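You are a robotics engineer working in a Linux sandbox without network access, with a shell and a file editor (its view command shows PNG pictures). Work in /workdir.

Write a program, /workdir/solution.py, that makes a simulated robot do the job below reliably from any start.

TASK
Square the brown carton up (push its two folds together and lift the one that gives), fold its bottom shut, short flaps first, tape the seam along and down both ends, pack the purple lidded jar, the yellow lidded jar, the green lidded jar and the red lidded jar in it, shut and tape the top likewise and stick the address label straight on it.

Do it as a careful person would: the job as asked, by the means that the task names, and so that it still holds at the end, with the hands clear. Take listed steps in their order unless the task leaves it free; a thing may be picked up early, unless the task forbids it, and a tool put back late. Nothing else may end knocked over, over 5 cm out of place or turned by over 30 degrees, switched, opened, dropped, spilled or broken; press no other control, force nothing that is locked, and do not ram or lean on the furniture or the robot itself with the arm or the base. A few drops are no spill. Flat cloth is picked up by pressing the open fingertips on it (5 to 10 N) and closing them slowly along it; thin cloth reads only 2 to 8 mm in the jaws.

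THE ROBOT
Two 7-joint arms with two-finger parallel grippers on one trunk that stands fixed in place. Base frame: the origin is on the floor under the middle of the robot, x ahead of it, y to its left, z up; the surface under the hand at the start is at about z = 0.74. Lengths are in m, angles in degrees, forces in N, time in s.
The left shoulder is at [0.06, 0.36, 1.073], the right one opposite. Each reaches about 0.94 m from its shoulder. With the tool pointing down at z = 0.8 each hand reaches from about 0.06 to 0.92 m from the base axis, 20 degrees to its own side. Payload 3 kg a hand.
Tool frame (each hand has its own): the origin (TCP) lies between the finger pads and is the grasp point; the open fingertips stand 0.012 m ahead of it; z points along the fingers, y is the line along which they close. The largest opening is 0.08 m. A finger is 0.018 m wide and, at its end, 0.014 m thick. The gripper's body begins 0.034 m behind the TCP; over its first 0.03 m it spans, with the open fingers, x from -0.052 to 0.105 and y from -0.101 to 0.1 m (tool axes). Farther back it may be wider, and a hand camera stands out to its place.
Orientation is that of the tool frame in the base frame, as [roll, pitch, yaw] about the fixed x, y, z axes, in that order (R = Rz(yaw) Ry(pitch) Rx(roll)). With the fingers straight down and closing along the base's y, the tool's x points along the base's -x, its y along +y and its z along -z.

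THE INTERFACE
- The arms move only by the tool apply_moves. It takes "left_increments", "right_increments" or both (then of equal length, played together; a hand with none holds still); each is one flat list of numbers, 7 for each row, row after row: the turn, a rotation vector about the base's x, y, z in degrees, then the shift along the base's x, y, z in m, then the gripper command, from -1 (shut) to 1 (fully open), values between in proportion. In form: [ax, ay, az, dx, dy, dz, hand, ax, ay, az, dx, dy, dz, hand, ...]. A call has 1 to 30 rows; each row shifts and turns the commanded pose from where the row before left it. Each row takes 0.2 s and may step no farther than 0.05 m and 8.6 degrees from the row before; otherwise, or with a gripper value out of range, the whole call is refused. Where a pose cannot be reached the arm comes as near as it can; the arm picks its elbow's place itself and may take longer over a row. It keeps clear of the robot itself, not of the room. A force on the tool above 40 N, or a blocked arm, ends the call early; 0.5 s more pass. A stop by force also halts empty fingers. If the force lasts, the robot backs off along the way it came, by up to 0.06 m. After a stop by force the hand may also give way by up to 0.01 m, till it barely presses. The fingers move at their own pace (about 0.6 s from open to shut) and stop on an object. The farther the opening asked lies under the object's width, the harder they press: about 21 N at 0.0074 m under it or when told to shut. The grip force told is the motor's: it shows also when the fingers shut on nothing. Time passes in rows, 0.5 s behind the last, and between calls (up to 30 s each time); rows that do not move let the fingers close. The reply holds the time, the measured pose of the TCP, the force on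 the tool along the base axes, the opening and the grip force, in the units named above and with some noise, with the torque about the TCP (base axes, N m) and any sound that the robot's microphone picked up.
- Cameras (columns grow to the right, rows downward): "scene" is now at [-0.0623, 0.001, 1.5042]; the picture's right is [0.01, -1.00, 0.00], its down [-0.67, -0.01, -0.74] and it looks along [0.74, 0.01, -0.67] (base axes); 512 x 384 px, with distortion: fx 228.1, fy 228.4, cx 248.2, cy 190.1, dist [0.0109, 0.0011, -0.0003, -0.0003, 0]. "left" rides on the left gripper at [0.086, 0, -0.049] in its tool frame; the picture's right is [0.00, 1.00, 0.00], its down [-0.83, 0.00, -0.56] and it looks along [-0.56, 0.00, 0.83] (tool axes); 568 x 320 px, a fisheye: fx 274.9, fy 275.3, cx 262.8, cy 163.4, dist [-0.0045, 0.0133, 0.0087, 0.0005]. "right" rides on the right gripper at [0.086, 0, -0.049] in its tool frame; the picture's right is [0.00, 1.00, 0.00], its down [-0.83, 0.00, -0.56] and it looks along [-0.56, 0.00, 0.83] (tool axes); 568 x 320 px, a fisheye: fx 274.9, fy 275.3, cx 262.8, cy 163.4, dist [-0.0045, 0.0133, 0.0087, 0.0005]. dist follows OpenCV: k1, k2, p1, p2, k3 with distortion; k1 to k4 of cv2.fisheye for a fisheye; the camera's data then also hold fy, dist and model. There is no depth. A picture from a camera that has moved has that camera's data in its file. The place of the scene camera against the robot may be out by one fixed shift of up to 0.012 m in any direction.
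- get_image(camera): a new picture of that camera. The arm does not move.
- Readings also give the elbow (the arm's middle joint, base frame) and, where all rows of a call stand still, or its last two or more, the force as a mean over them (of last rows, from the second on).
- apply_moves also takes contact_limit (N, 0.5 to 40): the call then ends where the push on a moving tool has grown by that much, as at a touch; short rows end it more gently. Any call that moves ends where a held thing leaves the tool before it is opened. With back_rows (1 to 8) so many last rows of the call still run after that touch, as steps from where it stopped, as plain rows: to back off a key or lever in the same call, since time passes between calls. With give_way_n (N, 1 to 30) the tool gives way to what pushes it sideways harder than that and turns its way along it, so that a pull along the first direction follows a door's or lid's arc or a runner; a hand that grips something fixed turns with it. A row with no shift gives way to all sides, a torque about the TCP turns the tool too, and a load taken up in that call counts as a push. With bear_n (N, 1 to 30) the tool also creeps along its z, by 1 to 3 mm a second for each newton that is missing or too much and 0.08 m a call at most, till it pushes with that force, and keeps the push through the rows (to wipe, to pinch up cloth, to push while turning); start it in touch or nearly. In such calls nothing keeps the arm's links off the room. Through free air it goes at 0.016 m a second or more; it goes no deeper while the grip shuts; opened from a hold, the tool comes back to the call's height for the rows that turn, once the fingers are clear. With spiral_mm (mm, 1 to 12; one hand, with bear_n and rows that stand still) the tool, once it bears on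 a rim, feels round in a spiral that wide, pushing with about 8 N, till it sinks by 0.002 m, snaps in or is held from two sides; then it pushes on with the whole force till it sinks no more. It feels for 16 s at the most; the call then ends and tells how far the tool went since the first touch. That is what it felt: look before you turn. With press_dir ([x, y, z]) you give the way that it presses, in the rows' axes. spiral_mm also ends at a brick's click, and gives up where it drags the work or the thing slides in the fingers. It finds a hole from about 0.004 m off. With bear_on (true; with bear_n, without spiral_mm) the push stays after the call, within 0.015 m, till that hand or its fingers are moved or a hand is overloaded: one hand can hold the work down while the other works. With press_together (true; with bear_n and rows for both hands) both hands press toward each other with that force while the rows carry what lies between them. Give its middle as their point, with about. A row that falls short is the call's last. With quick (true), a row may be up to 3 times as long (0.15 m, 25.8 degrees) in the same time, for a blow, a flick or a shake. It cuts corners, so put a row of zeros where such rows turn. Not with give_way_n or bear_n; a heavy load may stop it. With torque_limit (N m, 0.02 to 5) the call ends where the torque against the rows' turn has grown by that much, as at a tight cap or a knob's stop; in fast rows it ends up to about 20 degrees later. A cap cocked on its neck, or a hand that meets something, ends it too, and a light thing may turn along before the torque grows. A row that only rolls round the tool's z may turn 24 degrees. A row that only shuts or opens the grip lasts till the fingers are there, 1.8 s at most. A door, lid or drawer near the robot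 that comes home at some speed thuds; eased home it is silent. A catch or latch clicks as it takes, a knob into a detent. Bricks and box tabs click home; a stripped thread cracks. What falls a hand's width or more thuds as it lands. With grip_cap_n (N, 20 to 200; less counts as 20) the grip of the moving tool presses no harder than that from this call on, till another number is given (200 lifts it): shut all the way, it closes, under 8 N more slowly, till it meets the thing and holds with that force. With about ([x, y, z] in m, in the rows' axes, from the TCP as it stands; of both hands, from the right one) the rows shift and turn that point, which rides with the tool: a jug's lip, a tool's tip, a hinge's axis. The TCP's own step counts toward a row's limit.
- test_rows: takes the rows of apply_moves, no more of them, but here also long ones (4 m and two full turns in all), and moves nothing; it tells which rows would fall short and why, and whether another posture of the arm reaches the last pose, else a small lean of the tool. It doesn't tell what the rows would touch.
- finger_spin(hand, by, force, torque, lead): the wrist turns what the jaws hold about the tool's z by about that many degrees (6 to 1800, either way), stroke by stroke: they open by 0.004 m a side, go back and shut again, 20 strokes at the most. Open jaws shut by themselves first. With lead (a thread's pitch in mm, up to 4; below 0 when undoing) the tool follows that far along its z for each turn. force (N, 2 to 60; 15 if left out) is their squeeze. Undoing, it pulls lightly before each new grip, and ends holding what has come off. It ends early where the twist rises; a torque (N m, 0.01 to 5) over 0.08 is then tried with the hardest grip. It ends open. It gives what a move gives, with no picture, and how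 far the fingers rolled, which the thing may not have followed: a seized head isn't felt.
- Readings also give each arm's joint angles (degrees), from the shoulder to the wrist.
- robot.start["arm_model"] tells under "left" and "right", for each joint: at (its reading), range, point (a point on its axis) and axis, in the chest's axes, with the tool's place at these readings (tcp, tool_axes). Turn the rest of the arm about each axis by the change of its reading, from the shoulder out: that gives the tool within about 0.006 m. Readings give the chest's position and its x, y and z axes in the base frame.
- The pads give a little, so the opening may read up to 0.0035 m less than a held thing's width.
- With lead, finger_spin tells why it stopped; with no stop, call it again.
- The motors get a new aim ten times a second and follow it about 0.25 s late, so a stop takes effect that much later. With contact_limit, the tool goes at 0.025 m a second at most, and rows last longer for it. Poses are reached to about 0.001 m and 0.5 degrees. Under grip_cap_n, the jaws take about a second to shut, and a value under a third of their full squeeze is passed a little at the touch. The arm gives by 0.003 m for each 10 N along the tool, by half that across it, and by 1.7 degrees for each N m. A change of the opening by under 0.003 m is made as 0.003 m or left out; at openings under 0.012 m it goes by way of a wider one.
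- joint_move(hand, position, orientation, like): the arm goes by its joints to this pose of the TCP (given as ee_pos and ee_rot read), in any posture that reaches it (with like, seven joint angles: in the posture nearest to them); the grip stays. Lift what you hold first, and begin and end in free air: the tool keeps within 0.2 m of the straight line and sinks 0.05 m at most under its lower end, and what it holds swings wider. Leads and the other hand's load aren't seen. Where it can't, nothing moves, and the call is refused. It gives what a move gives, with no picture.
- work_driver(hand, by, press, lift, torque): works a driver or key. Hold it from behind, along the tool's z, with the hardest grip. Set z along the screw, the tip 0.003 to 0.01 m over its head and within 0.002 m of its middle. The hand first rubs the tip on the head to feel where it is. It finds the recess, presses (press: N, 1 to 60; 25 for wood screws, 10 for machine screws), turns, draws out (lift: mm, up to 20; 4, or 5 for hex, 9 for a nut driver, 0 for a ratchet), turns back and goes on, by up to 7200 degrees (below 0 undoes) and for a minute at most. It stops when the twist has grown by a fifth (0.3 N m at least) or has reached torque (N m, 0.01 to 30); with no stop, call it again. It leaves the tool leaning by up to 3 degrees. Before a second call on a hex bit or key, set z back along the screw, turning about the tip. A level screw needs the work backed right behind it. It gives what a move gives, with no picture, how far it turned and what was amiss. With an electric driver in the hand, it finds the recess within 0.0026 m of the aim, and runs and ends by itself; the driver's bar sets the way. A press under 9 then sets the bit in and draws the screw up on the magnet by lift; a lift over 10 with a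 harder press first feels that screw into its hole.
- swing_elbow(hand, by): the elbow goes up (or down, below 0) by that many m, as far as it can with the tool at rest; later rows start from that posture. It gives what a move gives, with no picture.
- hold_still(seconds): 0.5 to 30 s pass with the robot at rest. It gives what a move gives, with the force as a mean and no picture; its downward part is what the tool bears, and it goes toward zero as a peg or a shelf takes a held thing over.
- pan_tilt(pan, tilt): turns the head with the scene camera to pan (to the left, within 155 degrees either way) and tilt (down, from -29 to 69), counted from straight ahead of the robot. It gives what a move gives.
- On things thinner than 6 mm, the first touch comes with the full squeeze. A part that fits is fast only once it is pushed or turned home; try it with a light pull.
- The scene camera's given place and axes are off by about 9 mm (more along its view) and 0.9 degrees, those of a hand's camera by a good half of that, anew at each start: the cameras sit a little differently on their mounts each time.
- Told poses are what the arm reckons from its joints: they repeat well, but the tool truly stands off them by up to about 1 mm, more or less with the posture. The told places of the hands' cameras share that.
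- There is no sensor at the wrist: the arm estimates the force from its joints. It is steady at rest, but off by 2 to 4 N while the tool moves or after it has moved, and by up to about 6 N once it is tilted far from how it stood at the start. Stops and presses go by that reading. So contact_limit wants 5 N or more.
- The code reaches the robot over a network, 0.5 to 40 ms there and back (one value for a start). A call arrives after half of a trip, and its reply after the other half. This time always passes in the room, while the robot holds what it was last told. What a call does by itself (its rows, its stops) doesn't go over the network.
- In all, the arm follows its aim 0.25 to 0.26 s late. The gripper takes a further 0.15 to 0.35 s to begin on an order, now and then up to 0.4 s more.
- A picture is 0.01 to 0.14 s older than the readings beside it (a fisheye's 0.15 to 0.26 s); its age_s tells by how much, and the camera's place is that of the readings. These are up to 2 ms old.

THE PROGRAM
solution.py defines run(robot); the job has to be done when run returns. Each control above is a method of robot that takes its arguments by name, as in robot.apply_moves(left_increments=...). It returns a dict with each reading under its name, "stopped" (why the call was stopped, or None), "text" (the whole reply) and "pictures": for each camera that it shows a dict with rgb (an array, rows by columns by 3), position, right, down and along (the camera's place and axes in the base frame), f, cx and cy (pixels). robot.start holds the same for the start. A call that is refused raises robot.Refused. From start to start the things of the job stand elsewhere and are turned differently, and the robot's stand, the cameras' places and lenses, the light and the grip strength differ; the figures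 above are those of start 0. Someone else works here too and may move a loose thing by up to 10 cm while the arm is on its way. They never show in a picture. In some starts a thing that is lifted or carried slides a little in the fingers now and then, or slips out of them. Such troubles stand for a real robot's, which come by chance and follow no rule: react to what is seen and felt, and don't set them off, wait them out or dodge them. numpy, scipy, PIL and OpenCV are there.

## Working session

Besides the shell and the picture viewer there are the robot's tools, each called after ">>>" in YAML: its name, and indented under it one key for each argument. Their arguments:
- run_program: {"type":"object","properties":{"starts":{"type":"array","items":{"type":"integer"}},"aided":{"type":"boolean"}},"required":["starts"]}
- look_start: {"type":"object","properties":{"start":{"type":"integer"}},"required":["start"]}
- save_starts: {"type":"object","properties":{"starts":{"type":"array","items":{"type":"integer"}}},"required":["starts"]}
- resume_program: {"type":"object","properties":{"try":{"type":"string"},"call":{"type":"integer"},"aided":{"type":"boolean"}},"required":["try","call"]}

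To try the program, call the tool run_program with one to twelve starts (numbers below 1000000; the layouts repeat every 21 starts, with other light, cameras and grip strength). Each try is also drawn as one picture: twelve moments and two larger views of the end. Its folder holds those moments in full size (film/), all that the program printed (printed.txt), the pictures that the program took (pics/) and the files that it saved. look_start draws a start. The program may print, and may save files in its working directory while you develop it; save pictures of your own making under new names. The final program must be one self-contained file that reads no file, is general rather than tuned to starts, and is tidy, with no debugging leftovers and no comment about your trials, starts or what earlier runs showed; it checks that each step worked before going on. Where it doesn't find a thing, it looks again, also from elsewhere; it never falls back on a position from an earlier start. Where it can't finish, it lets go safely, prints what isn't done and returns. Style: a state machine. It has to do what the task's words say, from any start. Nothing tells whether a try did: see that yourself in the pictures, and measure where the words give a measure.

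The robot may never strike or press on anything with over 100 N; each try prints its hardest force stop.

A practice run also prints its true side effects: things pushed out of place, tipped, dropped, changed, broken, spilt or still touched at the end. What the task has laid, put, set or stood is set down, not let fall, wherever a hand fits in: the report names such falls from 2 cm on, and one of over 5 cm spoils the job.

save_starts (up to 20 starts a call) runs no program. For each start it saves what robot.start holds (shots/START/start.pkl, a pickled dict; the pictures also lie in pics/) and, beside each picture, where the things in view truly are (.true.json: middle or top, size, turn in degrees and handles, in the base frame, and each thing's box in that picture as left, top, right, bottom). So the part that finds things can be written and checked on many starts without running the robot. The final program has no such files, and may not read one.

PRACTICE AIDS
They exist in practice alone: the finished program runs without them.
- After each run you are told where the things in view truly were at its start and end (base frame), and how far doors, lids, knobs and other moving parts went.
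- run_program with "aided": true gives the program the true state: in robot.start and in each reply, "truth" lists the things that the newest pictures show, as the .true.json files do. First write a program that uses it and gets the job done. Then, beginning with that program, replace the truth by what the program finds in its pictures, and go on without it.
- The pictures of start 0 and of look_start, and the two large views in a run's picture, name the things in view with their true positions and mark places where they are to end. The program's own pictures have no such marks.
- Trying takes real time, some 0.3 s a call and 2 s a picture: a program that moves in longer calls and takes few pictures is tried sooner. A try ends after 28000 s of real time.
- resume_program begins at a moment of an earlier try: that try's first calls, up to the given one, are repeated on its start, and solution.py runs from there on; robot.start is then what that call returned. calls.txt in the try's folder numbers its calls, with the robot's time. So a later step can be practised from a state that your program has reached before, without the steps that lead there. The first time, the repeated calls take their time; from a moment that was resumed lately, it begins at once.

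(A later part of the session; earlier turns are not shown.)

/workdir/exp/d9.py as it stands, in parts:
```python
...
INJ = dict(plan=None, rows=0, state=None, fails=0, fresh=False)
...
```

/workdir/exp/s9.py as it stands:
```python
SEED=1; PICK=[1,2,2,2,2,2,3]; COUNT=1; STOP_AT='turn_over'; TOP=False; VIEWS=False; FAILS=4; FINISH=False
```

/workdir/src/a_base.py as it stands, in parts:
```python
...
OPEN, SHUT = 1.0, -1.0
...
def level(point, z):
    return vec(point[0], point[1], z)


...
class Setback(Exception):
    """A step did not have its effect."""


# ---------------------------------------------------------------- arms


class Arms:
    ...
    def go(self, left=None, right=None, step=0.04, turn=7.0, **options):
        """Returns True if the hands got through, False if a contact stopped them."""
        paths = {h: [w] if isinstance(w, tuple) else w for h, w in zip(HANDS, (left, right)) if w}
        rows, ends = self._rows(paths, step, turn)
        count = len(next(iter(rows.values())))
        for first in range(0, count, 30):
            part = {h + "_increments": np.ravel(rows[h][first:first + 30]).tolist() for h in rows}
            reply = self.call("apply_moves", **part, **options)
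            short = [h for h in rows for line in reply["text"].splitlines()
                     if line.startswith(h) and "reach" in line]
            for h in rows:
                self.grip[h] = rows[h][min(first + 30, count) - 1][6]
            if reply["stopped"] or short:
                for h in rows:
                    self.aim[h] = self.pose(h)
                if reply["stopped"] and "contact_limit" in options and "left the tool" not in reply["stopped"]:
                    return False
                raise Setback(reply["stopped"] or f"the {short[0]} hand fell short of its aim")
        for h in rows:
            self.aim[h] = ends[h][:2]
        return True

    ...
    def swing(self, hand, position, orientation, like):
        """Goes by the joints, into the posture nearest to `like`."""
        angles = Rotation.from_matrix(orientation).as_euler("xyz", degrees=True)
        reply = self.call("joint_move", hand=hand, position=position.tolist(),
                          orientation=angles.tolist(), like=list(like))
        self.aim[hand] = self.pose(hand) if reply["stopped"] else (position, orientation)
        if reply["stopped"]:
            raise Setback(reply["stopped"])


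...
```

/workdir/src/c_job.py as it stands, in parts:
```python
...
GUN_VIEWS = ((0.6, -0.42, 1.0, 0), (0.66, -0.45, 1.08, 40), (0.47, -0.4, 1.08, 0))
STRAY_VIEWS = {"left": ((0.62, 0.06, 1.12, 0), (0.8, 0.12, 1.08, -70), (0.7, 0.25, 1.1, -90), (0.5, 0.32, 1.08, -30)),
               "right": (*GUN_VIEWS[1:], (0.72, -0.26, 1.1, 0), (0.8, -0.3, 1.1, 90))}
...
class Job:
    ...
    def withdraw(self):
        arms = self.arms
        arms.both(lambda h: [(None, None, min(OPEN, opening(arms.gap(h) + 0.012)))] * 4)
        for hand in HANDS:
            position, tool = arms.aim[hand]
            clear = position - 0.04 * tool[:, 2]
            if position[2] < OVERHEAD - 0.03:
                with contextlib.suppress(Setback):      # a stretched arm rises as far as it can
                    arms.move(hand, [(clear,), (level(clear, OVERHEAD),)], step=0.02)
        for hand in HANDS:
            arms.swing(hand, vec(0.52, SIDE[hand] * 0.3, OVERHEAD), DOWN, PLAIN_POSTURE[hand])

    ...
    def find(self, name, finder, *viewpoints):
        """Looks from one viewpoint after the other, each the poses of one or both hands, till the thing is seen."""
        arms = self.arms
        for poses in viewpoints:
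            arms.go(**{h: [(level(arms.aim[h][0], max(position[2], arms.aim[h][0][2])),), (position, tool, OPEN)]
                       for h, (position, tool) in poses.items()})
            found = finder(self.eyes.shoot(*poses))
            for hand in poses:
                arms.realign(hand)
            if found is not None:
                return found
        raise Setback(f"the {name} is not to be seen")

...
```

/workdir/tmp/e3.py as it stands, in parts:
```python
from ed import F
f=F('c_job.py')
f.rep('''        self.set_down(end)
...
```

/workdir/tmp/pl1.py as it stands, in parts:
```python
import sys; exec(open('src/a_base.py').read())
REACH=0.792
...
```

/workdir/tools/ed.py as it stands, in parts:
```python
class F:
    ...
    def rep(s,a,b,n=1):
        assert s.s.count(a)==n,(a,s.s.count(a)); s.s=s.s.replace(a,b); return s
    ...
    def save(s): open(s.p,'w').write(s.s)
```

```bash
cd /workdir; cd tools; cat > /tmp/e1.py <<'EOF'
from ed import F
F('c_job.py').rep("(0.8, 0.12, 1.08, -70), (0.7, 0.25, 1.1, -90)","(0.77, 0.12, 1.08, -70), (0.7, 0.25, 1.1, -90)").rep("""            arms.go(**{h: [(level(arms.aim[h][0], max(position[2], arms.aim[h][0][2])),), (position, tool, OPEN)]
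                       for h, (position, tool) in poses.items()})
""","""            with contextlib.suppress(FellShort):    # a look from nearby does as well
                arms.go(**{h: [(level(arms.aim[h][0], max(position[2], arms.aim[h][0][2])),), (position, tool, OPEN)]
                           for h, (position, tool) in poses.items()})
""").rep("with contextlib.suppress(Setback):      # a stretched arm","with contextlib.suppress(Setback):      # a stretched arm").save()
F('a_base.py').rep('''    """A step did not have its effect."""
''','''    """A step did not have its effect."""


class FellShort(Setback):
    """A pose was out of the arm's reach."""
''').rep("""                raise Setback(reply["stopped"] or f"the {short[0]} hand fell short of its aim")""","""                if reply["stopped"]:
                    raise Setback(reply["stopped"])
                raise FellShort(f"the {short[0]} hand fell short of its aim")""").save()
EOF
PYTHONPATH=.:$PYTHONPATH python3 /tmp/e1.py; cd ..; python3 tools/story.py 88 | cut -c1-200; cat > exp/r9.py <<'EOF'
INJ['plan'] = []
EOF
python3 tools/build.py strict=0 keep=0 x=exp/s9.py,exp/d9.py,exp/r9.py from=88s2:seize_gun
```

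```text
start2 
   INJECTED ('carry_gun',6) gap 0.0 T dropped views 165..165 stale [750,-187,769] [836,-149,769] -166.0 0 G[832,-150,769][193,0,0] !!seize_gun left hand fell short of its aim G[832,-150,769][193,0,0] 
   DRILL END recover {'plan': [],'rows': 0,'state': 'seize_gun','fails': 
start3 
   INJECTED ('carry_gun',9) gap 0.0 T dropped views 164..164 stale [804,-138,769] [828,-46,769] -115.0 0 G[824,-49,769][-115,0,0] !!seize_gun left hand fell short of its aim G[824,-48,769][-115,0,0] !
   DRILL END recover {'plan': [],'rows': 0,'state': 'seize_gun','fails': 
start4 
   INJECTED ('carry_gun',10) gap 0.0 T dropped views 163..163 stale [955,-28,767] [974,66,761] -91.0 176 GNone score [[0.22]] !!seize_gun left hand fell short of its aim GNone score [[0.21]] !!seize_g
   DRILL END recover {'plan': [],'rows': 0,'state': 'seize_gun','fails': 
start6 
   INJECTED ('tape_far_end',6) gap 0.0 T dropped views 167..167 stale [976,-128,824] [1038,-142,895] 167.0 90 GNone score [[0.15]] !!seize_gun left hand fell short of its aim GNone score [[0.15]] !!se
   DRILL END recover {'plan': [],'rows': 0,'state': 'seize_gun','fails': 
start7 
   INJECTED ('carry_gun',6) gap 0.0 T dropped views 164..164 stale [694,-198,769] [785,-169,769] -173.0 0 G[781,-171,769][186,0,0] !!seize_gun left hand fell short of its aim G[781,-171,769][186,0,0] 
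   DRILL END recover {'plan': [],'rows': 0,'state': 'seize_gun','fails': 
start8 
   INJECTED ('carry_gun',7) gap 0.0 T dropped views 164..164 fresh [727,-222,805] [816,-247,828] 164.0 90 GNone score [[0.17]] !!seize_gun left hand fell short of its aim GNone score [[0.19]] !!seize_
   DRILL END recover {'plan': [],'rows': 0,'state': 'seize_gun','fails': 
resume 088_start2 call 165
```

>>> resume_program:
  try: "088_start2"
  call: 165
  aided: true

```text
start 2: the program ran to its end; ended at 389 s after 37 calls; force stops 0; side effects: none; picture: runs/089_start2/film.png
truly, at the start (base frame, m): brown carton middle [0.735, 0.008, 0.742], turned -83.0 degrees; purple lidded jar middle [0.752, 0.287, 0.782], turned -87.0 degrees; brown carton inside top [0.691, 0.003, 0.813], turned -83.0 degrees; yellow lidded jar middle [0.769, 0.199, 0.782], turned -69.0 degrees; green lidded jar middle [0.836, 0.303, 0.782], turned -74.0 degrees; red lidded jar middle [0.854, 0.215, 0.782], turned -91.0 degrees; address label middle [0.851, -0.284, 0.815], turned -87.0 degrees; brown carton back bottom flap middle [0.665, -0.141, 0.751], turned to 0.0 degrees (shut 90.0, open 0.0); brown carton back wall middle [0.751, -0.131, 0.751], turned to 178.0 degrees (shut 90.0, open 0.0); parcel board middle [0.803, 0.251, 0.745], turned -79.0 degrees; brown carton front bottom flap middle [0.649, -0.002, 0.742], turned to 0.0 degrees (shut 90.0, open 0.0); red tape gun middle [0.737, -0.429, 0.769], turned 11.0 degrees; brown carton left bottom flap middle [0.65, 0.024, 0.748], turned to 0.0 degrees (shut 90.0, open 0.0); brown carton back top flap middle [0.837, -0.121, 0.751], turned to 0.0 degrees (shut 90.0, open 0.0); label feeder middle [0.877, -0.283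, 0.777], turned -87.0 degrees; brown carton left wall middle [0.732, 0.033, 0.748], turned to 2.0 degrees (shut 90.0, open 0.0)
truly, at the end (base frame, m): brown carton middle [0.647, -0.13, 0.861], turned 2.0 degrees; purple lidded jar middle [0.752, 0.287, 0.782], turned -87.0 degrees; brown carton inside top [0.645, -0.059, 0.906], turned 2.0 degrees; yellow lidded jar middle [0.769, 0.199, 0.782], turned -69.0 degrees; green lidded jar middle [0.836, 0.303, 0.782], turned -74.0 degrees; red lidded jar middle [0.854, 0.215, 0.782], turned -91.0 degrees; address label middle [0.851, -0.284, 0.815], turned -87.0 degrees; red tape gun middle [0.741, -0.428, 0.769], turned 11.0 degrees; brown carton front bottom flap middle [0.646, -0.102, 0.934], turned to 52.7 degrees (shut 90.0, open 0.0); brown carton back bottom flap middle [0.65, -0.015, 0.934], turned to 52.6 degrees (shut 90.0, open 0.0); brown carton back wall middle [0.649, 0.013, 0.861], turned to 92.5 degrees (shut 90.0, open 0.0); brown carton left bottom flap middle [0.587, -0.062, 0.909], turned to 88.6 degrees (shut 90.0, open 0.0); brown carton front top flap middle [0.647, -0.13, 0.775], turned to 1.0 degrees (shut 90.0, open 0.0); label feeder middle [0.877, -0.283, 0.777], turned -87.0 degrees; brown carton left wall middle [0.551, -0.061, 0.861], turned to 87.5 degrees (shut 90.0, open 0.0); brown carton right bottom flap middle [0.709, -0.056, 0.909], turned to 88.6 degrees (shut 90.0, open 0.0)
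truly, parts that move: brown carton back bottom flap turns from 90 (shut) to 0 (open) degrees: 0 at the start, -88.9 to 90.3 on the way, 52.6 at the end; brown carton back wall turns from 90 (shut) to 0 (open) degrees: 178 at the start, 46.8 to 178 on the way, 92.5 at the end; brown carton front bottom flap turns from 90 (shut) to 0 (open) degrees: 0 at the start, -88.7 to 90.3 on the way, 52.7 at the end; brown carton left bottom flap turns from 90 (shut) to 0 (open) degrees: 0 at the start, 0 to 103.6 on the way, 88.6 at the end; brown carton back top flap turns from 90 (shut) to 0 (open) degrees: 0 at the start, -1.3 to 4.5 on the way, 1.7 at the end; brown carton left wall turns from 90 (shut) to 0 (open) degrees: 2 at the start, 2 to 133.2 on the way, 87.5 at the end; brown carton left top flap turns from 90 (shut) to 0 (open) degrees: 0 at the start, 0 to 0 on the way, 0 at the end; brown carton front top flap turns from 90 (shut) to 0 (open) degrees: 0 at the start, -2.2 to 4.6 on the way, 1 at the end
```

```bash
cd /workdir; cat runs/089_start2/log.txt | cut -c1-260
```

```text
== seize_gun (after call 165)
166 t296 find:1099 |R [601,-420,1001] F[0.7,-0.2,1.7] g80.0
   GUN [832,-149,769] ypr [193,0,0] score [[0.63]] 
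169 t301 find:1099 |L [619,61,1121] F[1.0,0.0,-0.3] g80.0 |R [661,-450,1080] F[-0.3,0.8,1.2] g80.0
173 t305 find:1099 |L [769,120,1080] F[0.2,0.2,-0.1] g80.0 |R [471,-399,1080] F[-0.2,0.5,0.6] g80.0
177 t310 find:1099 |L [699,250,1100] F[0.7,0.5,-0.8] g80.0 |R [720,-259,1100] F[0.2,-0.1,0.2] g80.0
181 t314 find:1099 |L [499,320,1081] F[1.6,-1.6,-0.3] g80.0 |R [802,-300,1100] F[-0.3,0.9,0.6] g80.0
   GUN [833,-150,770] ypr [193,1,0] score [[0.63]] ERR [-2.6,0.0,0.1,-1.0]
   LABEL [852,-284] yaw 3.0 score [[0.74]] ERR [0.9,0.2,0.0]
   PLAN cost 1.3 waist own 1.3 gap 52 yaw 193 rev 0 z[0.04, -0.17, -0.98] berth [641, -71]
185 t338 seize_gun:1618 |R [759,-160,1050] F[0.2,-0.7,0.7] g80.0
186 t339 seize_gun:1619 |R [759,-160,1050] F[-0.3,-0.2,1.7] g52.0
187 t352 seize_gun:1620 |R [824,-152,774] F[-0.7,0.0,0.3] g52.0 NEAR [label r.body 6] [feeder r.body 3]
188 t354 grasp:1066 |R [823,-151,773] F[-0.3,-0.4,1.3] g22.0 T[-0.01,0.64,-0.07] NEAR [label r.body 9] [feeder r.body 6]
189 t355 grasp:1070 |R [823,-152,799] F[0.2,-0.4,-4.0] g22.0 NEAR [label r.body 8] [feeder r.body 6]
== bring_gun (after call 189)
190 t358 bring_gun:1637 |R [728,-177,1149] F[-1.1,0.0,-5.5] g22.0
191 t365 bring_gun:1640 |R [663,-460,1150] F[1.6,0.2,-3.7] g22.0 T[-0.56,0.5,0.04]
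192 t367 bring_gun:1640 |R [664,-460,1150] F[0.6,0.4,-3.7] g22.0 T[-0.26,0.58,-0.03]
193 t370 bring_gun:1643 |R [664,-460,879] F[0.9,-0.1,-2.9] g22.0
194 t376 set_down:1075 |R [664,-460,773] F[2.6,0.4,2.6] g22.0
195 t378 set_down:1077 |R [664,-460,773] F[1.6,0.1,0.0] g48.0
196 t380 withdraw:1035 |L [499,320,1081] F[1.0,0.2,0.1] g80.0 |R [664,-460,773] F[1.6,0.1,0.0] g60.0
197 t384 withdraw:1041 |R [652,-461,1051] F[0.9,0.4,-0.2] g60.0
198 t385 withdraw:1043 |L [520,300,1050] F[0.4,0.6,0.1] g80.0
199 t387 withdraw:1043 |R [520,-300,1050] F[0.6,-0.1,0.2] g60.0
== seize_gun (after call 199)
200 t388 find:1099 |R [600,-420,1000] F[-0.4,1.2,0.0] g80.0
   GUN [655,-463,769] ypr [11,0,0] score [[0.54]] ERR [0.8,-1.2,-0.0,-0.3]
== take_stock (after call 202)
   DRILL END all recovered
```

View /workdir/runs/089_start2/film.png

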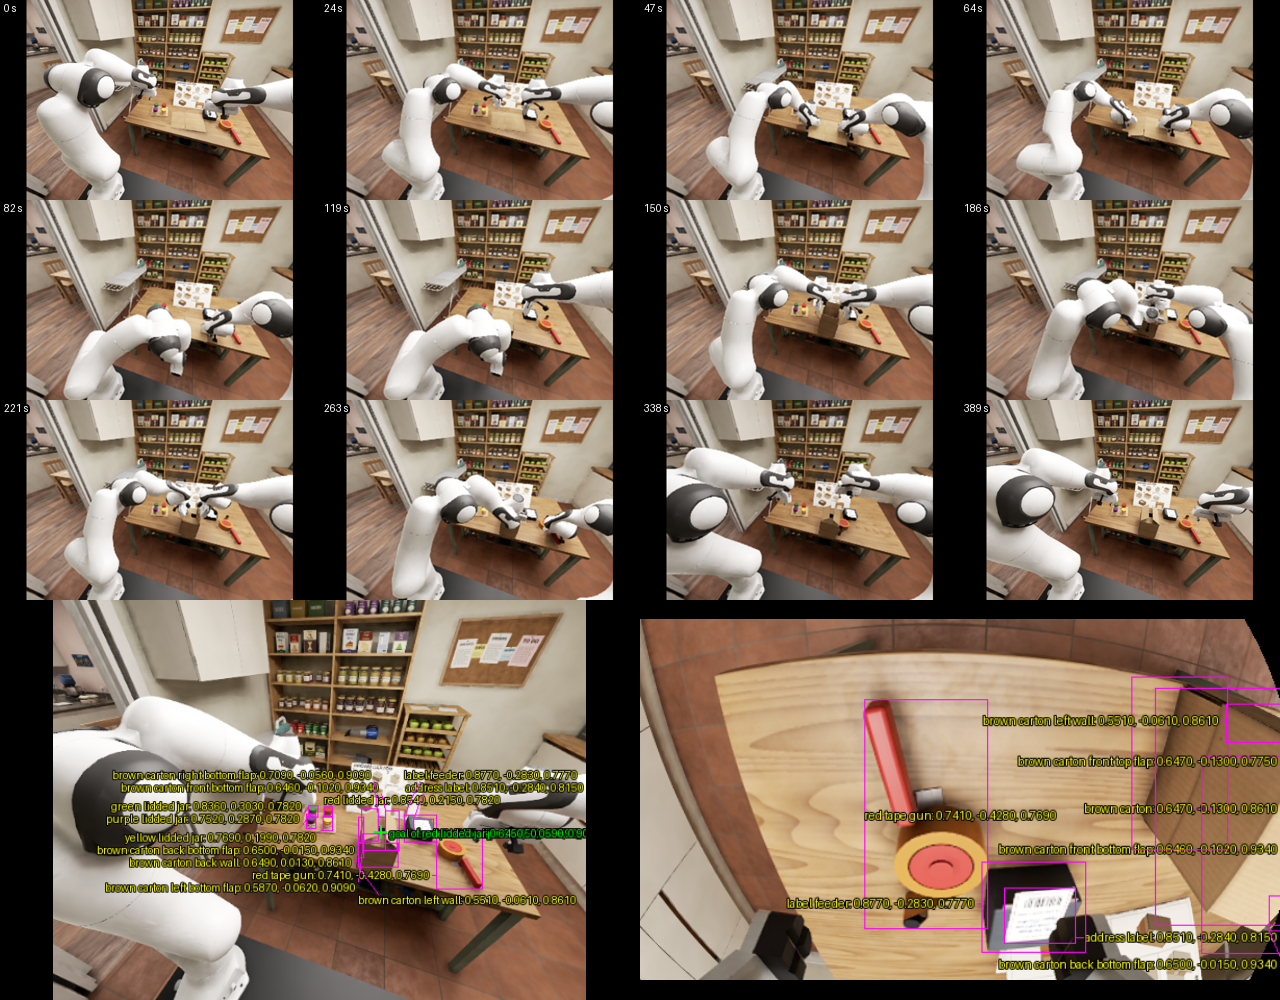

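```bash
cd /workdir; echo "SEED=1; PICK=[1,2,2,2,2,2,3]; COUNT=2; STOP_AT='turn_over'; TOP=False; VIEWS=False; FAILS=3; FINISH=False" > exp/s9.py
python3 tools/build.py strict=0 keep=1 x=exp/s9.py,exp/d9.py
```

```text
(no output)
```

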